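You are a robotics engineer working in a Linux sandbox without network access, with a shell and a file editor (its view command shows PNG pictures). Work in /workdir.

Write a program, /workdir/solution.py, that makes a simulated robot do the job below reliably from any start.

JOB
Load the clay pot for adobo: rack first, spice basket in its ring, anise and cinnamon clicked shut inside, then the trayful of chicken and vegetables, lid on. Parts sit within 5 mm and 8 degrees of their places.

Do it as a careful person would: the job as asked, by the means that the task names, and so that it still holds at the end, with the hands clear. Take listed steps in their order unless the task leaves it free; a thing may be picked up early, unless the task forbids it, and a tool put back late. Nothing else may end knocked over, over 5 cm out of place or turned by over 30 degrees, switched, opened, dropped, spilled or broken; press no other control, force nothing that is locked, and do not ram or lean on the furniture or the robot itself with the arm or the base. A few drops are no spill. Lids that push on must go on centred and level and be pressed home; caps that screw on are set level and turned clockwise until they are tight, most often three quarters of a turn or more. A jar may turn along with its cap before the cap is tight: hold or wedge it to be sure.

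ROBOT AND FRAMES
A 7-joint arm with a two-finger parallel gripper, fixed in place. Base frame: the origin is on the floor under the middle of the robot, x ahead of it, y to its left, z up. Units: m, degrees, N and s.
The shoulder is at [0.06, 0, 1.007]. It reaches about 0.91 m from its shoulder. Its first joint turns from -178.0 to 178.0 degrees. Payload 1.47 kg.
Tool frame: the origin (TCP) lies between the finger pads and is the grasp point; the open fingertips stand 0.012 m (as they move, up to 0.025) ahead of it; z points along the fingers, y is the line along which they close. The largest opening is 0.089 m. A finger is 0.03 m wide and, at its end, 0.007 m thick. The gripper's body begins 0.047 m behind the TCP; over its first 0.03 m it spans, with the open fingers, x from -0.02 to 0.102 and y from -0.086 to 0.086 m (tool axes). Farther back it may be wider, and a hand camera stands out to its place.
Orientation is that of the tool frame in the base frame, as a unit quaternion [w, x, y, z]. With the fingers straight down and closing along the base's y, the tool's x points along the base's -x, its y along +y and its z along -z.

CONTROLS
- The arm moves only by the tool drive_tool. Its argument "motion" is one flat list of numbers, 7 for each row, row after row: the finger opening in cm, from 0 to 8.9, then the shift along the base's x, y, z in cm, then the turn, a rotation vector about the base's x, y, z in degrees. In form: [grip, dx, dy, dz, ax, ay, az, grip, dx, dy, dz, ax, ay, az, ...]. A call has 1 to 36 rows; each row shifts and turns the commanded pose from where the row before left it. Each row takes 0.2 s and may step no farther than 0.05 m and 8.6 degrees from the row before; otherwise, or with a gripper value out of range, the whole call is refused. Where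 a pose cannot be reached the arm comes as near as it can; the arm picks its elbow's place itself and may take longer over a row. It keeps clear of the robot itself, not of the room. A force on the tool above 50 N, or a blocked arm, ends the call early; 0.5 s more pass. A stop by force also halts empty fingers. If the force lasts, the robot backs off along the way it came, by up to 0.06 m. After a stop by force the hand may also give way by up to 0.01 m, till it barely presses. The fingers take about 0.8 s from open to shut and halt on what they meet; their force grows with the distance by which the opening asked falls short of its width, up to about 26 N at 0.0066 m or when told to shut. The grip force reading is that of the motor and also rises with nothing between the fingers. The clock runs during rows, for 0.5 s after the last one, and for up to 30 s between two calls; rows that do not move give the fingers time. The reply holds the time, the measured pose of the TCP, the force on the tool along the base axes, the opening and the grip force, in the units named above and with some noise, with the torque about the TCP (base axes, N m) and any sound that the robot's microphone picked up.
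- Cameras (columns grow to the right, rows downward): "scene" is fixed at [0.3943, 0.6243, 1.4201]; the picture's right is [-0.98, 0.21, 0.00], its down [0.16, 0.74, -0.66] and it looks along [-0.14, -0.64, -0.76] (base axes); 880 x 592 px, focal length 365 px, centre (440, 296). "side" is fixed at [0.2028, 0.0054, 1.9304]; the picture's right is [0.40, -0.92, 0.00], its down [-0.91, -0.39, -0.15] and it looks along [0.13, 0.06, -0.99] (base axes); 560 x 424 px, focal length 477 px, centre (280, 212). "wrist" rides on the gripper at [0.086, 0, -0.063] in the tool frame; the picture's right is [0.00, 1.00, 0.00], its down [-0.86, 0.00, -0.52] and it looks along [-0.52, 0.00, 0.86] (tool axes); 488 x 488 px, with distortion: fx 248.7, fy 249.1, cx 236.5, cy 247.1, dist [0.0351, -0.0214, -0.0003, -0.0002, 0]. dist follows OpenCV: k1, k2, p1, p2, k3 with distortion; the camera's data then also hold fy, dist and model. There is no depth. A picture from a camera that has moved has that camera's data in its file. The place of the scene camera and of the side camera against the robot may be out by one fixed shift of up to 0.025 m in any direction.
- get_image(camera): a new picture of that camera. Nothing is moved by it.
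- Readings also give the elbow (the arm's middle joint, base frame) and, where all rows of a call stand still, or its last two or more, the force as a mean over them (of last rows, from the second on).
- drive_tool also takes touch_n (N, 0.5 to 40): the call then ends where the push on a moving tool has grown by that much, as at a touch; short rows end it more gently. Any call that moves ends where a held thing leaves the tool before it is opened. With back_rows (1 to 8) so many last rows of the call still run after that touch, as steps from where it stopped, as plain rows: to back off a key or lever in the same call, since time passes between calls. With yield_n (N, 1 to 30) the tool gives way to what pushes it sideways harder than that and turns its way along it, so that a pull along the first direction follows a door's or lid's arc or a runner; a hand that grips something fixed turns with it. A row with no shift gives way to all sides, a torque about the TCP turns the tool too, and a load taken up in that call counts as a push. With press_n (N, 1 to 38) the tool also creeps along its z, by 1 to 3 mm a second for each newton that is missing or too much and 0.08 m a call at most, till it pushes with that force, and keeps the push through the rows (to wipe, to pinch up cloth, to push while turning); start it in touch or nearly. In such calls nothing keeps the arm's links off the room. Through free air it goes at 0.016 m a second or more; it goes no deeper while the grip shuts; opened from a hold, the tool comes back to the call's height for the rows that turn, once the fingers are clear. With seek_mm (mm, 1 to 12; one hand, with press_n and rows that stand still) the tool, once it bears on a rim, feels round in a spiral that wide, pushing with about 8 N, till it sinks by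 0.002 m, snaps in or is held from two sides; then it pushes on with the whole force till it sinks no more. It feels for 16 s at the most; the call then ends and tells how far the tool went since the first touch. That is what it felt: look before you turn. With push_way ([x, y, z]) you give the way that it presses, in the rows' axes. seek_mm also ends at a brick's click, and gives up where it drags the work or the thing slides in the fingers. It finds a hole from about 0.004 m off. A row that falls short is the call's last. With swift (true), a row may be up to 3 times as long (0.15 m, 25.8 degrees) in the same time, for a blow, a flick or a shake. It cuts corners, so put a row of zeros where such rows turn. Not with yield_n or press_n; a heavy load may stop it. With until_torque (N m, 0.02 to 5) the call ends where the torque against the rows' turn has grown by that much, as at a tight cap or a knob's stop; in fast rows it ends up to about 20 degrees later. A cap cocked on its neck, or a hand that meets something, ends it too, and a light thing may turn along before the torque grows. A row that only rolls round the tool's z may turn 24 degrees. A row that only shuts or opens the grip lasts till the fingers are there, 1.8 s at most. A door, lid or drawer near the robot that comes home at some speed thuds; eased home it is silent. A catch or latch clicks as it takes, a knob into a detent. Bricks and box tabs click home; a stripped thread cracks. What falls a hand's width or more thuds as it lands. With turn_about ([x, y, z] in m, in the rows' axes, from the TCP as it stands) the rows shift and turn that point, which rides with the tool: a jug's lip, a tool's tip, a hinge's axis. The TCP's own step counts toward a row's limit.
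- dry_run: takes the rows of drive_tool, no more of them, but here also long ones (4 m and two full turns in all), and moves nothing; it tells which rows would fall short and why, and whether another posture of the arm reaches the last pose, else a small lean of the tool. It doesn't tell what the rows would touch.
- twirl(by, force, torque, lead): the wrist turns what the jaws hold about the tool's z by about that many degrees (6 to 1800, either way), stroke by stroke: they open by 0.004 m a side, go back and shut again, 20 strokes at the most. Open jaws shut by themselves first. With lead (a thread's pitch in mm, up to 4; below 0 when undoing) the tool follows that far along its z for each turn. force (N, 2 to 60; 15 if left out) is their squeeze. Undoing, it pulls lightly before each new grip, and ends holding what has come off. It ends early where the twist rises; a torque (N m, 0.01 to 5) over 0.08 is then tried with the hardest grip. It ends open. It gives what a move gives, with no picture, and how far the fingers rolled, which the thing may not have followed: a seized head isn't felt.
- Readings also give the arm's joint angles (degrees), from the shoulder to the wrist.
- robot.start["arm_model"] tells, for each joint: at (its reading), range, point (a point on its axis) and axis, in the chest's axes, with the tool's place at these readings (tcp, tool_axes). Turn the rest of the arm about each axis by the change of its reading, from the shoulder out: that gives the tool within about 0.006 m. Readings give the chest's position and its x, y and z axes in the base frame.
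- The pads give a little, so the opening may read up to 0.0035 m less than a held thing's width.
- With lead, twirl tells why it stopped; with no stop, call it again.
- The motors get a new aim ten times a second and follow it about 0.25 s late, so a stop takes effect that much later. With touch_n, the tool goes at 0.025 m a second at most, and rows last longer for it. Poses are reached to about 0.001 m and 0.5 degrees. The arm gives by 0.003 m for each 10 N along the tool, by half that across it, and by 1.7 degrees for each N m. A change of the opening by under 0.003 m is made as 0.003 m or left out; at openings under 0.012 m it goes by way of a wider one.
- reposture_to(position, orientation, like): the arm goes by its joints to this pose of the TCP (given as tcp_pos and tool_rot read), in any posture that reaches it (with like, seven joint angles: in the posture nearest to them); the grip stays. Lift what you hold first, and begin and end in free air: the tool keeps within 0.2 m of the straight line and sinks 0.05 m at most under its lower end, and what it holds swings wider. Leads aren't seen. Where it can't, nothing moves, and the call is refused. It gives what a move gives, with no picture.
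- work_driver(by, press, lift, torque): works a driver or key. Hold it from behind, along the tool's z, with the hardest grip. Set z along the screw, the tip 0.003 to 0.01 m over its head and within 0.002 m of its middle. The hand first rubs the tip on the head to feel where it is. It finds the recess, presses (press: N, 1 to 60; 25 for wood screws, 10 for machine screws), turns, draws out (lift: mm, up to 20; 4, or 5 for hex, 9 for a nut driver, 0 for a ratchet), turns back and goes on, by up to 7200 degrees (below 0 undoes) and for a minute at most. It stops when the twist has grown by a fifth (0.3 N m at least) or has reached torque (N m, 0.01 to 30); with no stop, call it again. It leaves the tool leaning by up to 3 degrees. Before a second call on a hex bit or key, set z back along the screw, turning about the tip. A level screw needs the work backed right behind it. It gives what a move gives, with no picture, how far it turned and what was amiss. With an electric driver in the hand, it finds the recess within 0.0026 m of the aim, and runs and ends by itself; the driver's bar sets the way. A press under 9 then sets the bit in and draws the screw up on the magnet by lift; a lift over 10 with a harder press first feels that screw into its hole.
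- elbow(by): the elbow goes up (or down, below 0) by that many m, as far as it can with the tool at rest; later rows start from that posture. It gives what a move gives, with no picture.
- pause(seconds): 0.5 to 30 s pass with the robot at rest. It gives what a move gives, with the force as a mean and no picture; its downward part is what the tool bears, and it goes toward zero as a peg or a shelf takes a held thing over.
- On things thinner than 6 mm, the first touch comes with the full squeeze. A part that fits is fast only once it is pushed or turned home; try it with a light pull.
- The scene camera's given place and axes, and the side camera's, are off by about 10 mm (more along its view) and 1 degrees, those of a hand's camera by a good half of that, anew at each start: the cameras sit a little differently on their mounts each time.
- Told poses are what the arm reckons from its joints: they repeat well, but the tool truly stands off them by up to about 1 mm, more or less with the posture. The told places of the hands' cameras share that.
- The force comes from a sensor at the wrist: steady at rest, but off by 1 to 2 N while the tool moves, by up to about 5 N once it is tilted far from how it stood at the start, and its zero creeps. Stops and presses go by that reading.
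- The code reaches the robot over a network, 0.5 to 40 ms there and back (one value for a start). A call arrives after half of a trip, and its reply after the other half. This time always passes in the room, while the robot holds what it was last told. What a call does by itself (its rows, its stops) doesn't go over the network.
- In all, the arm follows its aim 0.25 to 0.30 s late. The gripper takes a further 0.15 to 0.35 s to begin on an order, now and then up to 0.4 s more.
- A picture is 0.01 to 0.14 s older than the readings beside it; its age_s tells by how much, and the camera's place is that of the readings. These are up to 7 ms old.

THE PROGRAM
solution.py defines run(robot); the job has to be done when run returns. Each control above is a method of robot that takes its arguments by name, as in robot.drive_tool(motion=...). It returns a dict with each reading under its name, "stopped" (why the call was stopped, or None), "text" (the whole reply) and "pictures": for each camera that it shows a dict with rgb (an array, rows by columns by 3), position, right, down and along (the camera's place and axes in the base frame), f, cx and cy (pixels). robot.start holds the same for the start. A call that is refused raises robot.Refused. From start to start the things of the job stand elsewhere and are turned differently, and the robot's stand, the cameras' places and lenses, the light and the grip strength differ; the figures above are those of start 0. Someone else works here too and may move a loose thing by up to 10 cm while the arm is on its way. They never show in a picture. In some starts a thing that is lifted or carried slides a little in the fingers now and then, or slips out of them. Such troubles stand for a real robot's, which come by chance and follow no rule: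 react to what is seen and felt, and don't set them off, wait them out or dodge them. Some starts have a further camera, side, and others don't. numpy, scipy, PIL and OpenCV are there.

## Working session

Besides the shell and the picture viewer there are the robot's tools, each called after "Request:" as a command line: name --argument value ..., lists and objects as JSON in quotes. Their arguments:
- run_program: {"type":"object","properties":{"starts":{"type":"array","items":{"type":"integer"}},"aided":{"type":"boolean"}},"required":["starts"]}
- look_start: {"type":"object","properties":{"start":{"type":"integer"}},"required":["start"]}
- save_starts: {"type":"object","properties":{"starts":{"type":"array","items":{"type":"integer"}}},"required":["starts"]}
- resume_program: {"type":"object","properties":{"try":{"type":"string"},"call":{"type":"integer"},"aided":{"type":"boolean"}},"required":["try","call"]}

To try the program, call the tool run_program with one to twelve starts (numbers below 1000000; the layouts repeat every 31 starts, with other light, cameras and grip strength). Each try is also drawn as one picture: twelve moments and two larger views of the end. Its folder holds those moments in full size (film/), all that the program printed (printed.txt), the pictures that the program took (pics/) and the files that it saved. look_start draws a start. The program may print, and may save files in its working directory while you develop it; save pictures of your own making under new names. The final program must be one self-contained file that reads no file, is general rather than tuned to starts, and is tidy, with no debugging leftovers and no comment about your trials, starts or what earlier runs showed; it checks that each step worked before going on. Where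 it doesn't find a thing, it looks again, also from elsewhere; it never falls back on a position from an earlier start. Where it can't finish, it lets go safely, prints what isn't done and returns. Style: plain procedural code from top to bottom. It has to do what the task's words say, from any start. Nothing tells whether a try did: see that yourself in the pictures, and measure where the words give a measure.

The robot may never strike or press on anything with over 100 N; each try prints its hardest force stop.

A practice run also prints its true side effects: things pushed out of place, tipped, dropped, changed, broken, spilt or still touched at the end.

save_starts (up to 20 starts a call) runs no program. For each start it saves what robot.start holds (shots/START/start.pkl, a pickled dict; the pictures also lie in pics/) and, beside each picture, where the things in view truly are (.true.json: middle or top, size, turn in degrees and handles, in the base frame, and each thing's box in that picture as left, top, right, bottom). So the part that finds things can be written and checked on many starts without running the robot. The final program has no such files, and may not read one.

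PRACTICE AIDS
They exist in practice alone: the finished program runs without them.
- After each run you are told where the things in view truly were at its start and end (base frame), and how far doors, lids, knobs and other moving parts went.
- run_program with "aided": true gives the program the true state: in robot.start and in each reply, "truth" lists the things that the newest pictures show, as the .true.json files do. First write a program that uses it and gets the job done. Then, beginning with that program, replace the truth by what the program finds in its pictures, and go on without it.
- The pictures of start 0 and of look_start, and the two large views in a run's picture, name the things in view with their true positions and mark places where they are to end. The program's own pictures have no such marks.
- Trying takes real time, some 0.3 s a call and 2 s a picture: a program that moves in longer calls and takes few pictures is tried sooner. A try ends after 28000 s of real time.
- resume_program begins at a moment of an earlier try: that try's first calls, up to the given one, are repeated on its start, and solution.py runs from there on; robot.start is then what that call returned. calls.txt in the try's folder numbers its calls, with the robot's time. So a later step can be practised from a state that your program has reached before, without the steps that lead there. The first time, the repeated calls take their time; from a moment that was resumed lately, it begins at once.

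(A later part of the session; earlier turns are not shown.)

Request:
run_program --starts '[1,16,20,5]' --aided true

```text
start 1: the program ran to its end; ended at 445 s after 418 calls; force stops 0; side effects: adobo anise broken; adobo cap0 broken; picture: runs/009_start1/film.png
truly, at the start (base frame, m): clay pot middle [0.401, 0.006, 0.781], turned -91.0 degrees; braising rack middle [0.642, -0.395, 0.753], turned 90.0 degrees; spice basket middle [0.634, 0.335, 0.763], turned 88.0 degrees; clay pot lid middle [0.403, -0.306, 0.767], turned 179.0 degrees; large star anise middle [0.602, 0.499, 0.748], turned -82.0 degrees; thick cinnamon quill middle [0.676, 0.494, 0.749], turned 86.0 degrees; plump drumstick middle [0.386, 0.243, 0.762], turned -29.0 degrees; plump drumstick middle [0.382, 0.316, 0.762], turned -22.0 degrees; large shiitake cap middle [0.335, 0.377, 0.755], turned -83.0 degrees; large shiitake cap middle [0.348, 0.444, 0.755], turned -13.0 degrees; small garlic head middle [0.408, 0.386, 0.763], turned -83.0 degrees; ginger chunk middle [0.486, 0.295, 0.753], turned -54.0 degrees; red onion half middle [0.449, 0.446, 0.756], turned -53.0 degrees; spice basket lid middle [0.637, 0.425, 0.755], turned 88.0 degrees; yellow tray middle [0.401, 0.345, 0.747], turned -83.0 degrees; leaflet middle [0.647, 0.015, 0.873], turned -90.0 degrees
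truly, at the end (base frame, m): clay pot middle [0.401, 0.006, 0.781], turned -91.0 degrees; braising rack middle [0.402, 0.006, 0.761], turned 85.0 degrees; spice basket middle [0.403, 0.007, 0.774], turned 88.0 degrees; clay pot lid middle [0.401, 0.006, 0.839], turned -179.0 degrees; large star anise middle [0.401, 0.008, 0.763], turned -99.0 degrees; thick cinnamon quill middle [0.402, 0.007, 0.773], turned -55.0 degrees; plump drumstick middle [0.34, 0.027, 0.773], turned -127.0 degrees; plump drumstick middle [0.461, 0.015, 0.773], turned 49.0 degrees; large shiitake cap middle [0.36, -0.053, 0.766], turned -86.0 degrees; large shiitake cap middle [0.444, -0.052, 0.766], turned 37.0 degrees; small garlic head middle [0.404, -0.062, 0.774], turned -76.0 degrees; ginger chunk middle [0.426, 0.073, 0.764], turned -156.0 degrees; red onion half middle [0.382, 0.073, 0.767], turned -21.0 degrees; spice basket lid middle [0.403, 0.007, 0.798], turned 81.0 degrees; leaflet middle [0.647, 0.015, 0.873], turned -90.0 degrees; yellow tray middle [0.401, 0.345, 0.747], turned -83.0 degrees
...............................................................................................................................................................................................................................................................................................................................................................................................................................................................................................................................................................................................................................................................................................................................................................................................................................................................................................................................................................................................................................................................................................................................................................................................................................................................................................................................................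....................................................................................................................................................................................................................................................................................................................................................................................................................................................................................................................................................................................................................................................................................................................................................................................................................................................................................................................................................................................................................................................................................................................................................................................................................................................

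start 16: the program crashed; ended at 38 s after 27 calls; force stops 0; side effects: none; picture: runs/009_start16/film.png
truly, at the start (base frame, m): clay pot middle [0.46, 0.269, 0.781], turned -45.0 degrees; braising rack middle [0.91, 0.139, 0.753], turned 135.0 degrees; spice basket middle [0.401, 0.621, 0.763], turned 136.0 degrees; clay pot lid middle [0.681, 0.031, 0.767], turned 135.0 degrees; large star anise middle [0.257, 0.707, 0.748], turned -34.0 degrees; thick cinnamon quill middle [0.31, 0.759, 0.749], turned 135.0 degrees; plump drumstick middle [0.238, 0.405, 0.762], turned 6.0 degrees; plump drumstick middle [0.192, 0.462, 0.762], turned 13.0 degrees; large shiitake cap middle [0.118, 0.483, 0.755], turned -47.0 degrees; large shiitake cap middle [0.089, 0.546, 0.755], turned 23.0 degrees; small garlic head middle [0.172, 0.533, 0.763], turned -47.0 degrees; ginger chunk middle [0.288, 0.505, 0.753], turned -18.0 degrees; red onion half middle [0.169, 0.606, 0.756], turned -17.0 degrees; spice basket lid middle [0.336, 0.684, 0.755], turned 136.0 degrees
truly, at the end (base frame, m): clay pot middle [0.46, 0.269, 0.781], turned -45.0 degrees; braising rack middle [0.91, 0.139, 0.753], turned 135.0 degrees; spice basket middle [0.401, 0.621, 0.763], turned 136.0 degrees; clay pot lid middle [0.681, 0.031, 0.767], turned 135.0 degrees; large star anise middle [0.257, 0.707, 0.748], turned -34.0 degrees; thick cinnamon quill middle [0.31, 0.759, 0.749], turned 135.0 degrees; plump drumstick middle [0.238, 0.405, 0.762], turned 6.0 degrees; plump drumstick middle [0.192, 0.462, 0.762], turned 13.0 degrees; large shiitake cap middle [0.118, 0.483, 0.755], turned -47.0 degrees; large shiitake cap middle [0.089, 0.546, 0.755], turned 23.0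 degrees; small garlic head middle [0.172, 0.533, 0.763], turned -47.0 degrees; ginger chunk middle [0.288, 0.505, 0.753], turned -18.0 degrees; red onion half middle [0.169, 0.606, 0.756], turned -17.0 degrees; spice basket lid middle [0.336, 0.684, 0.755], turned 136.0 degrees; leaflet middle [0.623, 0.433, 0.873], turned -45.0 degrees; yellow tray middle [0.19, 0.496, 0.747], turned -47.0 degrees
...........................................................................................................................................................................................................................................................................................................................................................................................................................................................................................................................................................................................................................................................................................................................................................................................................................................................................................................................................................................................................................................................................................................................................................................................................................................................................................................................................................................................................................................................................................................................................................................................................................................................................................................................................................................................................................................
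Traceback (most recent call last):
  File "solution.py", line 316, in run
    t = pick(kind)
  File "solution.py", line 249, in pick
    move(np.r_[tcp()[:2], 0.90]); move(in_lane(tcp(), 0.18)); grip(wide); swing(in_lane(p, 0.18), h, lean)
                                                                          ~~~~~^^^^^^^^^^^^^^^^^^^^^^^^^^^
  File "solution.py", line 178, in swing
    joints[6] = wrap(bearing(point) - heading)
    ~~~~~~^^^
TypeError: 'NoneType' object does not support item assignment

start 20: the program ran to its end; ended at 437 s after 402 calls; force stops 0; side effects: none; picture: runs/009_start20/film.png
truly, at the start (base frame, m): clay pot middle [0.456, 0.079, 0.781], turned -93.0 degrees; braising rack middle [0.692, -0.316, 0.753], turned 86.0 degrees; spice basket middle [0.688, 0.343, 0.763], turned 91.0 degrees; clay pot lid middle [0.441, -0.246, 0.767], turned 89.0 degrees; large star anise middle [0.647, 0.505, 0.748], turned -79.0 degrees; thick cinnamon quill middle [0.721, 0.504, 0.749], turned 90.0 degrees; plump drumstick middle [0.427, 0.305, 0.762], turned -35.0 degrees; plump drumstick middle [0.43, 0.378, 0.762], turned -28.0 degrees; large shiitake cap middle [0.388, 0.443, 0.755], turned -88.0 degrees; large shiitake cap middle [0.407, 0.509, 0.755], turned -18.0 degrees; small garlic head middle [0.461, 0.446, 0.763], turned -88.0 degrees; ginger chunk middle [0.531, 0.348, 0.753], turned -59.0 degrees; red onion half middle [0.508, 0.502, 0.756], turned -58.0 degrees; spice basket lid middle [0.686, 0.433, 0.755], turned 91.0 degrees; leaflet middle [0.697, 0.065, 0.873], turned -90.0 degrees
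truly, at the end (base frame, m): clay pot middle [0.457, 0.079, 0.781], turned -93.0 degrees; braising rack middle [0.455, 0.079, 0.761], turned 84.0 degrees; spice basket middle [0.455, 0.08, 0.774], turned 94.0 degrees; clay pot lid middle [0.457, 0.079, 0.839], turned 93.0 degrees; large star anise middle [0.457, 0.079, 0.763], turned -46.0 degrees; thick cinnamon quill middle [0.457, 0.083, 0.773], turned -108.0 degrees; plump drumstick middle [0.395, 0.099, 0.774], turned -52.0 degrees; plump drumstick middle [0.515, 0.087, 0.773], turned 43.0 degrees; large shiitake cap middle [0.413, 0.021, 0.766], turned -88.0 degrees; large shiitake cap middle [0.497, 0.018, 0.767], turned 30.0 degrees; small garlic head middle [0.456, 0.01, 0.774], turned -83.0 degrees; ginger chunk middle [0.48, 0.145, 0.764], turned 22.0 degrees; red onion half middle [0.436, 0.146, 0.767], turned -17.0 degrees; spice basket lid middle [0.455, 0.08, 0.798], turned 86.0 degrees; leaflet middle [0.697, 0.065, 0.873], turned -90.0 degrees; yellow tray middle [0.451, 0.405, 0.747], turned -88.0 degrees
........................................................................................................................................................................................................................................................................................................................................................................................................................................................................................................................................................................................................................................................................................................................................................................................................................................................................................................................................................................................................................................................................................................................................................................................................................................................................................................................................................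...........................................................................................................................................................................................................................................................................................................................................................................................................................................................................................................................................................................................................................................................................................................................................................................................................................................................................................................................................................................................................................................................................................................................................................................................................................................

start 5: the program ran to its end; ended at 436 s after 402 calls; force stops 0; side effects: adobo anise broken; picture: runs/009_start5/film.png
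truly, at the start (base frame, m): clay pot middle [0.389, 0.269, 0.781], turned -45.0 degrees; braising rack middle [0.896, 0.098, 0.753], turned 49.0 degrees; spice basket middle [0.334, 0.619, 0.763], turned 129.0 degrees; clay pot lid middle [0.628, -0.025, 0.767], turned 130.0 degrees; large star anise middle [0.201, 0.721, 0.748], turned -41.0 degrees; thick cinnamon quill middle [0.259, 0.767, 0.749], turned 128.0 degrees; plump drumstick middle [0.177, 0.444, 0.762], turned 9.0 degrees; plump drumstick middle [0.128, 0.498, 0.762], turned 16.0 degrees; large shiitake cap middle [0.053, 0.516, 0.755], turned -44.0 degrees; large shiitake cap middle [0.021, 0.577, 0.755], turned 26.0 degrees; small garlic head middle [0.104, 0.569, 0.763], turned -44.0 degrees; ginger chunk middle [0.222, 0.546, 0.753], turned -15.0 degrees; red onion half middle [0.099, 0.642, 0.756], turned -14.0 degrees; spice basket lid middle [0.276, 0.689, 0.755], turned 129.0 degrees; yellow tray middle [0.125, 0.532, 0.747], turned -44.0 degrees; white tray middle [0.285, 0.678, 0.747], turned -51.0 degrees
truly, at the end (base frame, m): clay pot middle [0.389, 0.269, 0.781], turned -45.0 degrees; braising rack middle [0.392, 0.271, 0.761], turned 52.0 degrees; spice basket middle [0.392, 0.271, 0.774], turned 132.0 degrees; clay pot lid middle [0.39, 0.27, 0.839], turned 131.0 degrees; large star anise middle [0.392, 0.272, 0.763], turned -24.0 degrees; thick cinnamon quill middle [0.387, 0.27, 0.773], turned -18.0 degrees; plump drumstick middle [0.335, 0.237, 0.773], turned -96.0 degrees; plump drumstick middle [0.424, 0.317, 0.773], turned 100.0 degrees; large shiitake cap middle [0.403, 0.199, 0.766], turned -43.0 degrees; large shiitake cap middle [0.459, 0.26, 0.766], turned 85.0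 degrees; small garlic head middle [0.442, 0.224, 0.774], turned -36.0 degrees; red onion half middle [0.327, 0.301, 0.767], turned 26.0 degrees; spice basket lid middle [0.392, 0.271, 0.798], turned 122.0 degrees; leaflet middle [0.553, 0.433, 0.873], turned -45.0 degrees; yellow tray middle [0.125, 0.532, 0.747], turned -44.0 degrees; white tray middle [0.285, 0.679, 0.747], turned -51.0 degrees
...............................................................................................................................................................................................................................................................................................................................................................................................................................................................................................................................................................................................................................................................................................................................................................................................................................................................................................................................................................................................................................................................................................................................................................................................................................................................................................................................................................................................................................................................................................................................................................................................................................................................................................................................................................................................................................................................................................................................................................................................................................................................................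....................................................................................................................................................................................................................................................................................................................................................................................................................................................................................................................
```

```bash
cd /workdir; for s in 1 5 20; do echo == $s; grep -E '^(PICK|PUT|MOVED|LOST)|heard ' runs/009_start$s/printed.txt | cut -c1-170; done; for s in 1 5 20; do echo == $s; awk '/PICK anise/,/PICK cinn/' runs/009_start$s/printed.txt | grep -v swing | sed -E 's/\[[-0-9. ]+\] ([0-9.]+ )/\1/2' | cut -c1-150 | tail -n +5; done
```

```text
== 1
PICK rack [0.642, -0.395, 0.753] 90.0 0 cost 0.2 -44 0 [0.018 0.283 0.082]
PUT rack cost 0.1 -49 0 [0.401 0.005 0.778] [0.108 0.031 0.105]
PICK basket [0.634, 0.335, 0.763] 88.0 0 cost 0.2 40 0 [0.022 0.223 0.019]
PUT basket cost 0.0 41 0 [0.403 0.006 0.8  ] [0.118 0.048 0.131]
PICK anise [0.602, 0.499, 0.748] -82.0 0 cost 6.0 43 6 [0.064 0.34  0.013]
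LOST at pick anise t: 115.7 {'name': 'large star anise', 'centre': [0.614, 0.494, 0.748], 'size': [0.028, 0.028, 0.009], 'yaw': -95.0, 'tilt': 0, 'foot_top_z': [0.744, 0.
PICK anise [0.614, 0.494, 0.748] -95.0 0 cost 9.4 62 9 [0.073 0.329 0.007]
PUT anise cost 2.8 61 9 [0.402 0.006 0.823] [0.136 0.073 0.005]
PICK cinnamon [0.679, 0.495, 0.749] -75.0 90 cost 32.9 23 30 [0.015 0.333 0.012]
PUT cinnamon cost 22.5 41 30 [0.401 0.005 0.816] [ 0.135  0.052 -0.005]
PICK cap [0.639, 0.426, 0.755] 87.0 0 cost 3.0 36 3 [0.017 0.297 0.116]
PUT cap cost 0.1 31 3 [0.401 0.006 0.824] [0.129 0.076 0.006]
   heard snap
PICK drumstick [0.382, 0.316, 0.762] -22.0 86 cost 0.6 13 0 [0.131 0.104 0.01 ]
PUT drumstick cost 11.6 87 0 [ 0.461 -0.016  0.787] [0.067 0.005 0.001]
PICK drumstick [0.386, 0.243, 0.762] -29.0 86 cost 0.6 6 0 [0.126 0.036 0.05 ]
PUT drumstick cost 10.0 -92 0 [0.341 0.048 0.795] [0.175 0.008 0.012]
PICK shiitake [0.348, 0.444, 0.755] -13.0 0 cost 0.0 57 0 [0.173 0.261 0.016]
PUT shiitake cost 0.9 102 0 [ 0.442 -0.051  0.783] [0.076 0.005 0.018]
PICK shiitake [0.335, 0.377, 0.755] -83.0 0 cost 0.0 54 0 [0.173 0.191 0.017]
PUT shiitake cost 0.1 50 0 [ 0.361 -0.054  0.782] [0.152 0.008 0.015]
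MOVED set shiitake plump drumstick [0.341, 0.02, 0.773] -127.0 -> [0.342, 0.024, 0.773] -127.0 86 t 325.9
MOVED done shiitake plump drumstick [0.342, 0.024, 0.773] -127.0 -> [0.341, 0.028, 0.773] -131.0 86 t 329.2
PICK onion [0.449, 0.446, 0.756] -53.0 0 cost 0.0 49 0 [0.166 0.265 0.033]
PUT onion cost 0.7 83 0 [0.385 0.072 0.781] [0.125 0.006 0.01 ]
PICK ginger [0.486, 0.295, 0.753] -54.0 90 cost 1.2 96 0 [0.057 0.123 0.051]
PUT ginger cost 7.2 1 0 [0.421 0.073 0.79 ] [0.078 0.004 0.003]
PICK garlic [0.408, 0.386, 0.763] -83.0 0 cost 0.0 48 0 [0.116 0.2   0.24 ]
PUT garlic cost 19.1 49 0 [ 0.399 -0.065  0.804] [0.125 0.006 0.004]
PICK lid [0.403, -0.306, 0.767] 179.0 0 cost 0.0 -42 0 [0.117 0.128 0.166]
PUT lid cost 0.0 -39 0 [0.401 0.006 0.871] [0.153 0.094 0.039]
== 5
PICK rack [0.896, 0.098, 0.753] 49.0 0 cost 33.0 7 33 [0.051 0.285 0.065]
PUT rack cost 0.0 9 33 [0.385 0.268 0.784] [0.104 0.022 0.148]
PICK basket [0.334, 0.619, 0.763] 129.0 0 cost 0.6 96 0 [0.021 0.174 0.03 ]
PUT basket cost 0.1 99 0 [0.392 0.27  0.798] [0.102 0.047 0.17 ]
PICK anise [0.201, 0.721, 0.748] -41.0 0 cost 6.0 79 6 [0.056 0.302 0.013]
PUT anise cost 0.0 79 6 [0.392 0.269 0.827] [0.124 0.074 0.009]
PICK cinnamon [0.259, 0.768, 0.749] -29.0 90 cost 30.3 61 30 [0.017 0.298 0.011]
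PUT cinnamon cost 21.7 69 30 [0.391 0.267 0.816] [ 0.124  0.051 -0.005]
PICK cap [0.277, 0.69, 0.755] 129.0 0 cost 3.0 73 3 [0.016 0.254 0.098]
PUT cap cost 0.1 69 3 [0.392 0.27  0.825] [0.11  0.074 0.006]
   heard snap
PICK drumstick [0.128, 0.498, 0.762] 16.0 86 cost 0.6 51 0 [0.122 0.144 0.011]
PUT drumstick cost 18.4 134 0 [0.446 0.298 0.787] [ 0.054  0.005 -0.002]
PICK drumstick [0.177, 0.444, 0.762] 9.0 86 cost 0.6 44 0 [0.123 0.079 0.05 ]
PUT drumstick cost 5.9 -50 0 [0.32  0.255 0.791] [0.16  0.007 0.008]
PICK shiitake [0.021, 0.577, 0.755] 26.0 0 cost 0.0 94 0 [0.214 0.293 0.015]
PUT shiitake cost 1.2 153 0 [0.458 0.259 0.782] [0.062 0.006 0.016]
PICK shiitake [0.053, 0.516, 0.755] -44.0 0 cost 0.0 91 0 [0.163 0.225 0.019]
PUT shiitake cost 0.0 90 0 [0.404 0.198 0.782] [0.136 0.006 0.011]
PICK onion [0.099, 0.642, 0.756] -14.0 0 cost 0.0 87 0 [0.183 0.29  0.033]
PUT onion cost 0.8 128 0 [0.329 0.304 0.782] [0.113 0.005 0.015]
PICK ginger [0.222, 0.546, 0.753] -15.0 90 cost 1.2 135 0 [0.071 0.142 0.051]
PUT ginger cost 3.0 48 0 [0.355 0.331 0.79 ] [0.065 0.004 0.006]
PICK garlic [0.104, 0.569, 0.763] -44.0 0 cost 0.0 86 0 [0.142 0.226 0.268]
PUT garlic cost 18.8 90 0 [0.439 0.22  0.804] [0.111 0.006 0.005]
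PICK lid [0.628, -0.025, 0.767] 130.0 0 cost 0.0 -3 0 [0.142 0.192 0.229]
PUT lid cost 0.0 -1 0 [0.389 0.269 0.871] [0.146 0.094 0.039]
== 20
PICK rack [0.692, -0.316, 0.753] 86.0 0 cost 0.4 -47 0 [0.021 0.275 0.086]
PUT rack cost 0.0 -49 0 [0.457 0.081 0.778] [0.102 0.032 0.125]
PICK basket [0.688, 0.343, 0.763] 91.0 0 cost 16.4 59 3 [0.011 0.167 0.029]
PUT basket cost 0.1 61 3 [0.455 0.08  0.8  ] [0.113 0.055 0.118]
PICK anise [0.647, 0.505, 0.748] -79.0 0 cost 15.0 41 15 [0.079 0.261 0.013]
PUT anise cost 3.2 41 15 [0.454 0.079 0.824] [0.134 0.071 0.004]
PICK cinnamon [0.721, 0.504, 0.749] -107.0 90 cost 53.0 -1 42 [0.049 0.283 0.009]
PUT cinnamon cost 24.9 -29 42 [0.451 0.083 0.814] [ 0.135  0.025 -0.006]
PICK cap [0.686, 0.433, 0.755] 91.0 0 cost 12.0 35 12 [0.032 0.222 0.09 ]
PUT cap cost 0.1 31 12 [0.454 0.079 0.827] [0.138 0.075 0.007]
   heard snap
PICK drumstick [0.43, 0.378, 0.762] -28.0 86 cost 0.8 7 0 [0.132 0.098 0.011]
PUT drumstick cost 17.1 81 0 [0.514 0.057 0.787] [ 0.064  0.006 -0.002]
PICK drumstick [0.427, 0.305, 0.762] -35.0 86 cost 0.8 0 0 [0.134 0.034 0.05 ]
PUT drumstick cost 6.0 -99 0 [0.4   0.121 0.791] [0.166 0.007 0.008]
PICK shiitake [0.407, 0.509, 0.755] -18.0 0 cost 0.0 56 0 [0.187 0.252 0.017]
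PUT shiitake cost 0.9 103 0 [0.493 0.02  0.782] [0.075 0.006 0.019]
PICK shiitake [0.388, 0.443, 0.755] -88.0 0 cost 0.0 53 0 [0.17  0.184 0.015]
PUT shiitake cost 0.0 53 0 [0.412 0.022 0.782] [0.15  0.011 0.014]
MOVED set shiitake plump drumstick [0.397, 0.094, 0.773] -133.0 -> [0.398, 0.099, 0.773] -132.0 86 t 313.9
PICK onion [0.508, 0.502, 0.756] -58.0 0 cost 0.0 48 0 [0.171 0.249 0.033]
PUT onion cost 2.4 91 0 [0.439 0.146 0.78 ] [0.12  0.007 0.005]
PICK ginger [0.531, 0.348, 0.753] -59.0 90 cost 1.1 91 0 [0.058 0.1   0.051]
PUT ginger cost 6.2 179 0 [0.48  0.144 0.788] [0.105 0.004 0.004]
MOVED set ginger red onion half [0.442, 0.147, 0.767] -16.0 -> [0.436, 0.146, 0.767] -17.0 0 t 374.1
PICK garlic [0.461, 0.446, 0.763] -88.0 0 cost 0.0 48 0 [0.116 0.187 0.228]
PUT garlic cost 21.3 51 0 [0.452 0.011 0.808] [0.125 0.011 0.005]
PICK lid [0.441, -0.246, 0.767] 89.0 0 cost 0.0 -33 0 [0.13  0.13  0.166]
PUT lid cost 0.1 -29 0 [0.456 0.081 0.87 ] [0.14  0.092 0.038]
== 1
   move [0.451  0.4983 0.92  ] 43 6 off [-0.8  1.5  0. ] F [-0.33, -0.19, 0.08] w 0.0446 104.4 
   move [0.6012 0.4983 0.8712] 43 6 off [-0.4  0.1  0.4] F [-0.12, -0.22, 0.26] w 0.0446 106.6 
   move [0.6012 0.4983 0.8112] 43 6 off [0.4 0.7 0.4] F [0.06, -0.01, -0.11] w 0.0446 108.1 
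   move [0.6012 0.4983 0.7712] 42 6 off [0.2 0.6 4.8] F [-1.46, -1.65, 4.51] w 0.0446 110.6 stopped in row 4: the force on the tool changed by as much
   grip 0 0.0 [-0.3, -0.1, 1.5]
      in hand [ 3. 12. 29.] 2 -139
   move [0.6012 0.4983 0.8012] 43 7 off [ 0.6 -0.  -0.8] F [-0.48, -0.2, 0.44] w 0.0 114.2 
      in hand [ 0. 11. 53.] 0 -138
   move [0.6012 0.4983 0.89  ] 43 7 off [0.1 0.3 0.7] F [-0.24, -0.48, 0.62] w 0.0 115.7 
      in hand [-10.  12. 142.] 0 -138
LOST at pick anise t: 115.7 {'name': 'large star anise', 'centre': [0.614, 0.494, 0.748], 'size': [0.028, 0.028, 0.009], 'yaw': -95.0, 'tilt': 0, 'foo
   grip 0.045 0.0443 [-0.2, -0.2, -0.1]
   move [0.6012 0.4983 0.8712] 43 7 off [-0.5 -0.3 -0.2] F [-0.08, -0.07, -0.25] w 0.0443 118.5 
{'name': 'large star anise', 'centre': [0.614, 0.494, 0.748], 'size': [0.028, 0.028, 0.009], 'yaw': -95.0, 'tilt': 0, 'foot_top_z': [0.744, 0.753]}
PICK anise [0.614, 0.494, 0.748] -95.0 0 cost 9.4 62 9 [0.073 0.329 0.007]
   grip 0.045 0.0443 [-0.2, -0.2, 0.2]
   move [0.6134 0.4928 0.8718] 62 9 off [ 0.6  0.3 -0. ] F [-0.2, -0.07, 0.11] w 0.0443 121.5 
   move [0.6134 0.4928 0.8118] 62 9 off [-0.5 -0.3 -0.4] F [0.01, 0.05, -0.1] w 0.0443 122.9 
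   move [0.6134 0.4928 0.7718] 62 9 off [ 0.4 -0.3  0.2] F [-0.42, -0.15, 0.14] w 0.0443 125.4 
   grip 0 0.0216 [-0.5, -0.1, 0.3]
      in hand [-2. -0. 23.] 1 -156
   move [0.6134 0.4928 0.8018] 62 9 off [-0.1 -0.4  0.2] F [-0.4, -0.12, 0.47] w 0.0216 128.2 
      in hand [-3. -1. 24.] 1 -156
   move [0.6134 0.4928 0.89  ] 62 9 off [-0.6  0.1 -0.2] F [-0.37, -0.11, 0.34] w 0.0216 129.8 
      in hand [-3. -0. 24.] 1 -156
PUT anise cost 2.8 61 9 [0.402 0.006 0.823] [0.136 0.073 0.005]
   move [0.451  0.4929 0.89  ] 62 9 off [-0.  -0.2 -0.5] F [-0.62, -0.13, -0.01] w 0.0216 131.9 
      in hand [-3. -1. 23.] 1 -156
   move [0.4018 0.0059 0.89  ] 61 9 off [-0.3  0.7 -0.5] F [-0.54, -0.37, 0.02] w 0.0216 136.3 
      in hand [-2. -0. 23.] 1 -156
   move [0.4018 0.0049 0.8413] 62 9 off [ 0.3  0.  -0.3] F [0.13, -0.03, -0.14] w 0.0216 137.6 
      in hand [-2.  0. 23.] 1 -156
   move [0.4011 0.0059 0.8233] 62 9 off [-0.3  0.1 -0.1] F [-0.35, -0.04, 0.03] w 0.0216 139.8 
      in hand [-3. -0. 23.] 1 -156
   grip 0.0296 0.0295 [-0.5, -0.1, 0.1]
   move [0.4009 0.0059 0.89  ] 62 9 off [0.5 0.  0.3] F [-0.46, -0.16, 0.46] w 0.0295 142.8 
DONE {'name': 'large star anise', 'centre': [0.401, 0.007, 0.763], 'size': [0.028, 0.028, 0.009], 'yaw': -98.0, 'tilt': 0, 'foot_top_z': [0.759, 0.768
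PICK cinnamon [0.679, 0.495, 0.749] -75.0 90 cost 32.9 23 30 [0.015 0.333 0.012]
== 5
   move [0.0948 0.614  0.92  ] 79 6 off [-0.8  0.4  0. ] F [-0.09, 0.04, -0.22] w 0.0452 102.2 
   move [0.2008 0.72   0.8712] 79 6 off [-0.2  0.   0.6] F [0.27, 0.18, 0.07] w 0.0452 104.3 
   move [0.2008 0.72   0.8112] 79 6 off [ 0.1 -0.5 -0.5] F [-0.02, 0.23, -0.42] w 0.0452 105.9 
   move [0.2008 0.72   0.7712] 79 6 off [0.7 0.8 5.5] F [-0.35, -1.34, 4.75] w 0.0452 108.4 stopped in row 4: the force on the tool changed by as much
   grip 0 0.0215 [-0.2, -0.2, 0.0]
      in hand [-1. -1. 28.] 1 -119
   move [0.2008 0.72   0.8012] 79 6 off [-0.   0.3 -0.1] F [-0.11, -0.28, 0.0] w 0.0211 111.4 
      in hand [-1. -0. 28.] 1 -117
   move [0.2008 0.72   0.89  ] 79 6 off [ 0.4 -0.1 -0.3] F [-0.15, -0.32, 0.14] w 0.0211 113.0 
      in hand [-1. -1. 28.] 1 -117
PUT anise cost 0.0 79 6 [0.392 0.269 0.827] [0.124 0.074 0.009]
   move [0.0951 0.6138 0.89  ] 79 6 off [-0.2  0.  -0.7] F [-0.2, -0.27, -0.21] w 0.0207 115.1 
      in hand [-1. -0. 28.] 1 -117
   move [0.3923 0.2689 0.89  ] 79 6 off [-0.4 -0.7  0. ] F [-0.06, -0.33, -0.11] w 0.0207 119.3 
      in hand [-1. -0. 28.] 1 -116
   move [0.3923 0.2699 0.8452] 79 6 off [ 0.2 -1.  -0.3] F [0.1, 0.24, -0.43] w 0.0207 120.7 
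      in hand [-1.  0. 28.] 1 -116
   move [0.3915 0.2689 0.8272] 79 6 off [ 0.1  1.  -0.1] F [0.04, 0.06, -0.07] w 0.0207 122.9 
      in hand [-1. -0. 28.] 1 -116
   grip 0.0287 0.0289 [0.0, 0.0, 0.1]
   move [0.3916 0.2699 0.89  ] 79 6 off [-0.3 -0.6  0.1] F [-0.17, -0.1, -0.12] w 0.0289 126.0 
DONE {'name': 'large star anise', 'centre': [0.392, 0.272, 0.763], 'size': [0.028, 0.028, 0.009], 'yaw': -23.0, 'tilt': 0, 'foot_top_z': [0.759, 0.768
PICK cinnamon [0.259, 0.768, 0.749] -29.0 90 cost 30.3 61 30 [0.017 0.298 0.011]
== 20
   move [0.501  0.5038 0.92  ] 41 15 off [-0.5  0.6  0.5] F [0.25, 0.3, -0.27] w 0.0452 105.1 
   move [0.6457 0.5038 0.8728] 41 15 off [-0.4  0.5 -0.1] F [0.58, 0.41, -0.01] w 0.0452 107.3 
   move [0.6457 0.5038 0.8128] 41 15 off [ 0.1 -0.4 -0.2] F [0.38, 0.38, -0.28] w 0.0452 108.6 
   move [0.6457 0.5038 0.7728] 41 15 off [ 0.   0.1 -0.1] F [0.0, 0.12, 0.14] w 0.0452 111.2 
   grip 0 0.0241 [0.0, 0.4, 0.0]
      in hand [-5.  1. 24.] 0 -119
   move [0.6457 0.5038 0.8028] 41 15 off [-0.1  0.2  0.4] F [-0.03, 0.48, -0.23] w 0.0241 114.3 
      in hand [-5.  2. 24.] 0 -119
   move [0.6457 0.5038 0.89  ] 41 15 off [-0.3 -0.3  0.4] F [-0.13, 0.34, -0.03] w 0.0241 115.9 
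      in hand [-5.  2. 24.] 0 -119
PUT anise cost 3.2 41 15 [0.454 0.079 0.824] [0.134 0.071 0.004]
   move [0.501  0.5035 0.89  ] 41 15 off [-0.1  0.3 -0.8] F [-0.34, 0.51, -0.28] w 0.0241 117.9 
      in hand [-5.  1. 24.] 1 -119
   move [0.4544 0.0795 0.89  ] 41 15 off [-0.2 -0.1  0.4] F [-0.03, 0.12, -0.2] w 0.0241 121.9 
      in hand [-5.  2. 24.] 0 -119
   move [0.4554 0.0795 0.8419] 41 15 off [ 0.3 -0.4  0.5] F [0.38, 0.47, -0.39] w 0.0241 123.2 
      in hand [-7.  2. 25.] 0 -119
   move [0.4557 0.0801 0.8239] 41 15 off [-0.4 -0.5  0.3] F [-0.04, 0.49, -0.12] w 0.0241 125.6 
      in hand [-6.  2. 25.] 0 -119
   grip 0.032100000000000004 0.0328 [-0.1, 0.6, 0.0]
   move [0.4553 0.0796 0.89  ] 41 15 off [ 0.2 -0.3  0. ] F [-0.28, 0.43, -0.08] w 0.0328 128.7 
DONE {'name': 'large star anise', 'centre': [0.459, 0.078, 0.763], 'size': [0.028, 0.028, 0.009], 'yaw': -45.0, 'tilt': 0, 'foot_top_z': [0.759, 0.768
PICK cinnamon [0.721, 0.504, 0.749] -107.0 90 cost 53.0 -1 42 [0.049 0.283 0.009]
```

```bash
cd /workdir; ls; cat p_head.py
```

```text
base.py
e1.py
e2.py
e3.py
e4.py
fix0.npy
geo.py
kin.py
lib0.py
mont.py
p_head.py
pics
runs
shots
solution.py
start0
tl.py
v
vis0.py
from types import SimpleNamespace

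import cv2
import numpy as np
from scipy.optimize import least_squares
from scipy.spatial.transform import Rotation

SHOULDER = np.array([0.06, 0.0])
UP = np.array([0.0, 0.0, 1.0])
now = SimpleNamespace()


def spin(degrees):
    return cv2.Rodrigues(np.radians(np.asarray(degrees, float)))[0]


def unit(degrees):
    return np.array([np.cos(np.radians(degrees)), np.sin(np.radians(degrees))])


def angle(vector):
    return np.degrees(np.arctan2(vector[1], vector[0]))


def wrap(degrees):
    return (degrees + 180) % 360 - 180


def bearing(point):
    return angle(point[:2] - SHOULDER)


def hand_axes(heading, lean):
    return spin([0, 0, heading]) @ spin([0, -lean, 0]) @ np.diag([1.0, -1.0, -1.0])


def tcp():
    return np.array(now.reply["tcp_pos"])


def tool_axes():
    w, x, y, z = now.reply["tool_rot"]
    return Rotation.from_quat([x, y, z, w]).as_matrix()


def attitude():
    axes = tool_axes()
    heading = angle(axes[:, 1]) + 90
    return heading, np.degrees(np.arctan2(axes[:2, 2] @ unit(heading), -axes[2, 2]))


def arm_chain(joints):
    model = now.robot.start["arm_model"]
    turn, shift = np.eye(3), np.array(now.robot.start["chest position"])
    points, axes = [], []
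    for axis, point, change in zip(np.array(model["axis"]), np.array(model["point"]), joints - model["at"]):
        points.append(shift + turn @ point)
        axes.append(turn @ axis)
        step = spin(axis * change)
        shift, turn = shift + turn @ (point - step @ point), turn @ step
    return shift + turn @ model["tcp"], turn @ np.array(model["tool_axes"]).T, np.array(points), np.array(axes)


def posture(point, heading, lean):
    wanted = hand_axes(heading, lean)
    joints = np.array([bearing(point), 20, 0, 80, 0, 70, wrap(bearing(point) - heading)], float)
    free = [0, 1, 3, 4, 5, 6]
    for _ in range(25):
        at, turn, points, axes = arm_chain(joints)
        miss = np.r_[point - at, 0.2 * Rotation.from_matrix(wanted @ turn.T).as_rotvec()]
        if np.linalg.norm(miss) < 3e-4:
            inside = (joints > [-170, -60, -1, 31, -110, 12, -165]) & (joints < [170, 100, 1, 166, 110, 150, 165])
            return joints if inside.all() else None
        slope = np.vstack([np.cross(axes, at - points).T, 0.2 * axes.T])[:, free]
        step = np.degrees(slope.T @ np.linalg.solve(slope @ slope.T + 1e-5 * np.eye(6), miss))
        joints[free] += step * min(1, 20 / np.abs(step).max())
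    return None


def finger_tip(width):
    return np.sqrt(0.055 ** 2 - (width / 2 - 0.008) ** 2) - 0.030


def hand_balls(width):
    tip, half = finger_tip(width), width / 2
    knuckle = np.array([0.046 + 0.4 * width, -0.044 - 3.2 * width ** 2])
    balls = [(0.092, 0, -0.084, 0.021), (-0.046, 0, -0.094, 0.013), (-0.046, 0, -0.110, 0.013)]
    balls += [(0, 0, z, 0.042) for z in np.arange(-0.29, -0.14, 0.035)]
    for side in (-1, 1):
        balls += [(x, side * (half + 0.0035), tip - 0.0035, 0.0035) for x in (-0.012, 0, 0.012)]
        balls += [(x, side * (half + 0.007), tip - back, 0.007) for x in (-0.008, 0.008) for back in (0.017, 0.029, 0.041)]
        root = np.array([half + 0.010, tip - 0.053])
        balls += [(0, side * y, z, 0.008) for y, z in np.linspace(root, knuckle, 4)]
        balls += [(0, side * 0.028, -0.071, 0.024), (0, side * 0.02, -0.115, 0.033)]
    return np.array(balls)


def tcp_for(point, heading, lean, width, bite):
    pad = np.array([[x, 0, finger_tip(width) - back] for x in np.linspace(-0.015, 0.015, 13)
                    for back in np.linspace(0, 0.03, 13)]) @ hand_axes(heading, lean).T
    low = pad[:, 2].min()
    return point - np.r_[pad[pad[:, 2] < low + bite, :2].mean(0), low]


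def room_gaps(points):
    ahead = (points[:, :2] - now.card) @ unit(now.facing)
    along = (points[:, :2] - now.card) @ unit(now.facing + 90)
    height = points[:, 2] - now.table
    card = np.max([np.abs(along) - 0.21, 0.488 * height - 0.873 * ahead, -ahead, height - 0.266], axis=0)
    return np.minimum(card, 0.196 - ahead)


def pot_gaps(points):
    section = np.c_[np.linalg.norm(points[:, :2] - now.pot, axis=1), points[:, 2] - now.table]
    gaps = []
    for start, end, thick in (((0.105, 0.008), (0.121, 0.067), 0.005), ((0.128, 0.068), (0.128, 0.080), 0.003)):
        run = np.subtract(end, start)
        share = np.clip((section - start) @ run / (run @ run), 0, 1)
        gaps.append(np.linalg.norm(section - start - share[:, None] * run, axis=1) - thick)
    return np.min(gaps, axis=0)


def post_gaps(points, posts):
    gaps = np.full(len(points), 1.0)
    for x, y, radius, top in posts:
        gaps = np.minimum(gaps, np.maximum(np.hypot(points[:, 0] - x, points[:, 1] - y) - radius, points[:, 2] - top))
    return gaps


def clearances(point, heading, lean, width, posts, rises=(0, 0.015, 0.04, 0.09)):
    balls = hand_balls(width)
    points = np.vstack([point + rise * UP + balls[:, :3] @ hand_axes(heading, lean).T for rise in rises])
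    radii = np.tile(balls[:, 3], len(rises))
    return [(gaps - radii).min() for gaps in (room_gaps(points), pot_gaps(points), post_gaps(points, posts))]


def send(rows, **options):
    for first in range(0, len(rows), 36):
        now.reply = now.robot.drive_tool(motion=[float(v) for row in rows[first:first + 36] for v in row], **options)
        if now.reply.get("heard"):
            print("   heard", now.reply["heard"])
        if now.reply["stopped"]:
            break
    return not now.reply["stopped"]


def move(point, heading=None, lean=None, step=0.03, **options):
    start, axes, (heading0, lean0) = tcp(), tool_axes(), attitude()
    if heading is None:
        heading, lean = heading0, lean0
    heading0 = bearing(start) + wrap(heading0 - bearing(start))
    heading = bearing(point) + wrap(heading - bearing(point))
    count = int(max(np.linalg.norm(point - start) / step, np.hypot(heading - heading0, lean - lean0) / 7)) + 1
    rows = []
    for share in np.arange(1, count + 1) / count:
        turned = hand_axes(heading0 + share * (heading - heading0), lean0 + share * (lean - lean0))
        rows.append([100 * now.opening, *(100 * (point - start) / count),
                     *Rotation.from_matrix(turned @ axes.T).as_rotvec(degrees=True)])
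        axes = turned
    ok = send(rows + [[100 * now.opening, 0, 0, 0, 0, 0, 0]] * 2, **options)
    r = now.reply
    print("   move", np.round(point, 4), round(heading), round(lean), "off", np.round(1000 * (tcp() - point), 1), "F", r.get("mean force", r["force"]), "w", r["width"], np.round(r["joint angles"]), r["t"], (r["stopped"] or "")[:90])
    return ok


def grip(opening):
    now.opening = opening
    send([[100 * opening, 0, 0, 0, 0, 0, 0]] * 3)
    print("   grip", opening, now.reply["width"], now.reply["force"])
    return now.reply["width"]


def swing(point, heading, lean):
    x, y, z, w = Rotation.from_matrix(hand_axes(heading, lean)).as_quat()
    joints = posture(point, heading, lean)
    if joints is None:
        joints = posture(point, bearing(point), 0)
        joints[6] = wrap(bearing(point) - heading)
        print("   no posture")
    now.reply = now.robot.reposture_to(position=[float(v) for v in point], orientation=[w, x, y, z], like=[float(v) for v in joints])
    print("   swing", np.round(point, 4), round(heading), round(lean), np.round(now.reply["joint angles"]), now.reply["stopped"])
    move(point, heading, lean)


def in_lane(point, height):
    ahead = (point[:2] - now.card) @ unit(now.facing)
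    return np.r_[point[:2] - max(0, ahead + 0.10) * unit(now.facing), now.table + height]
```

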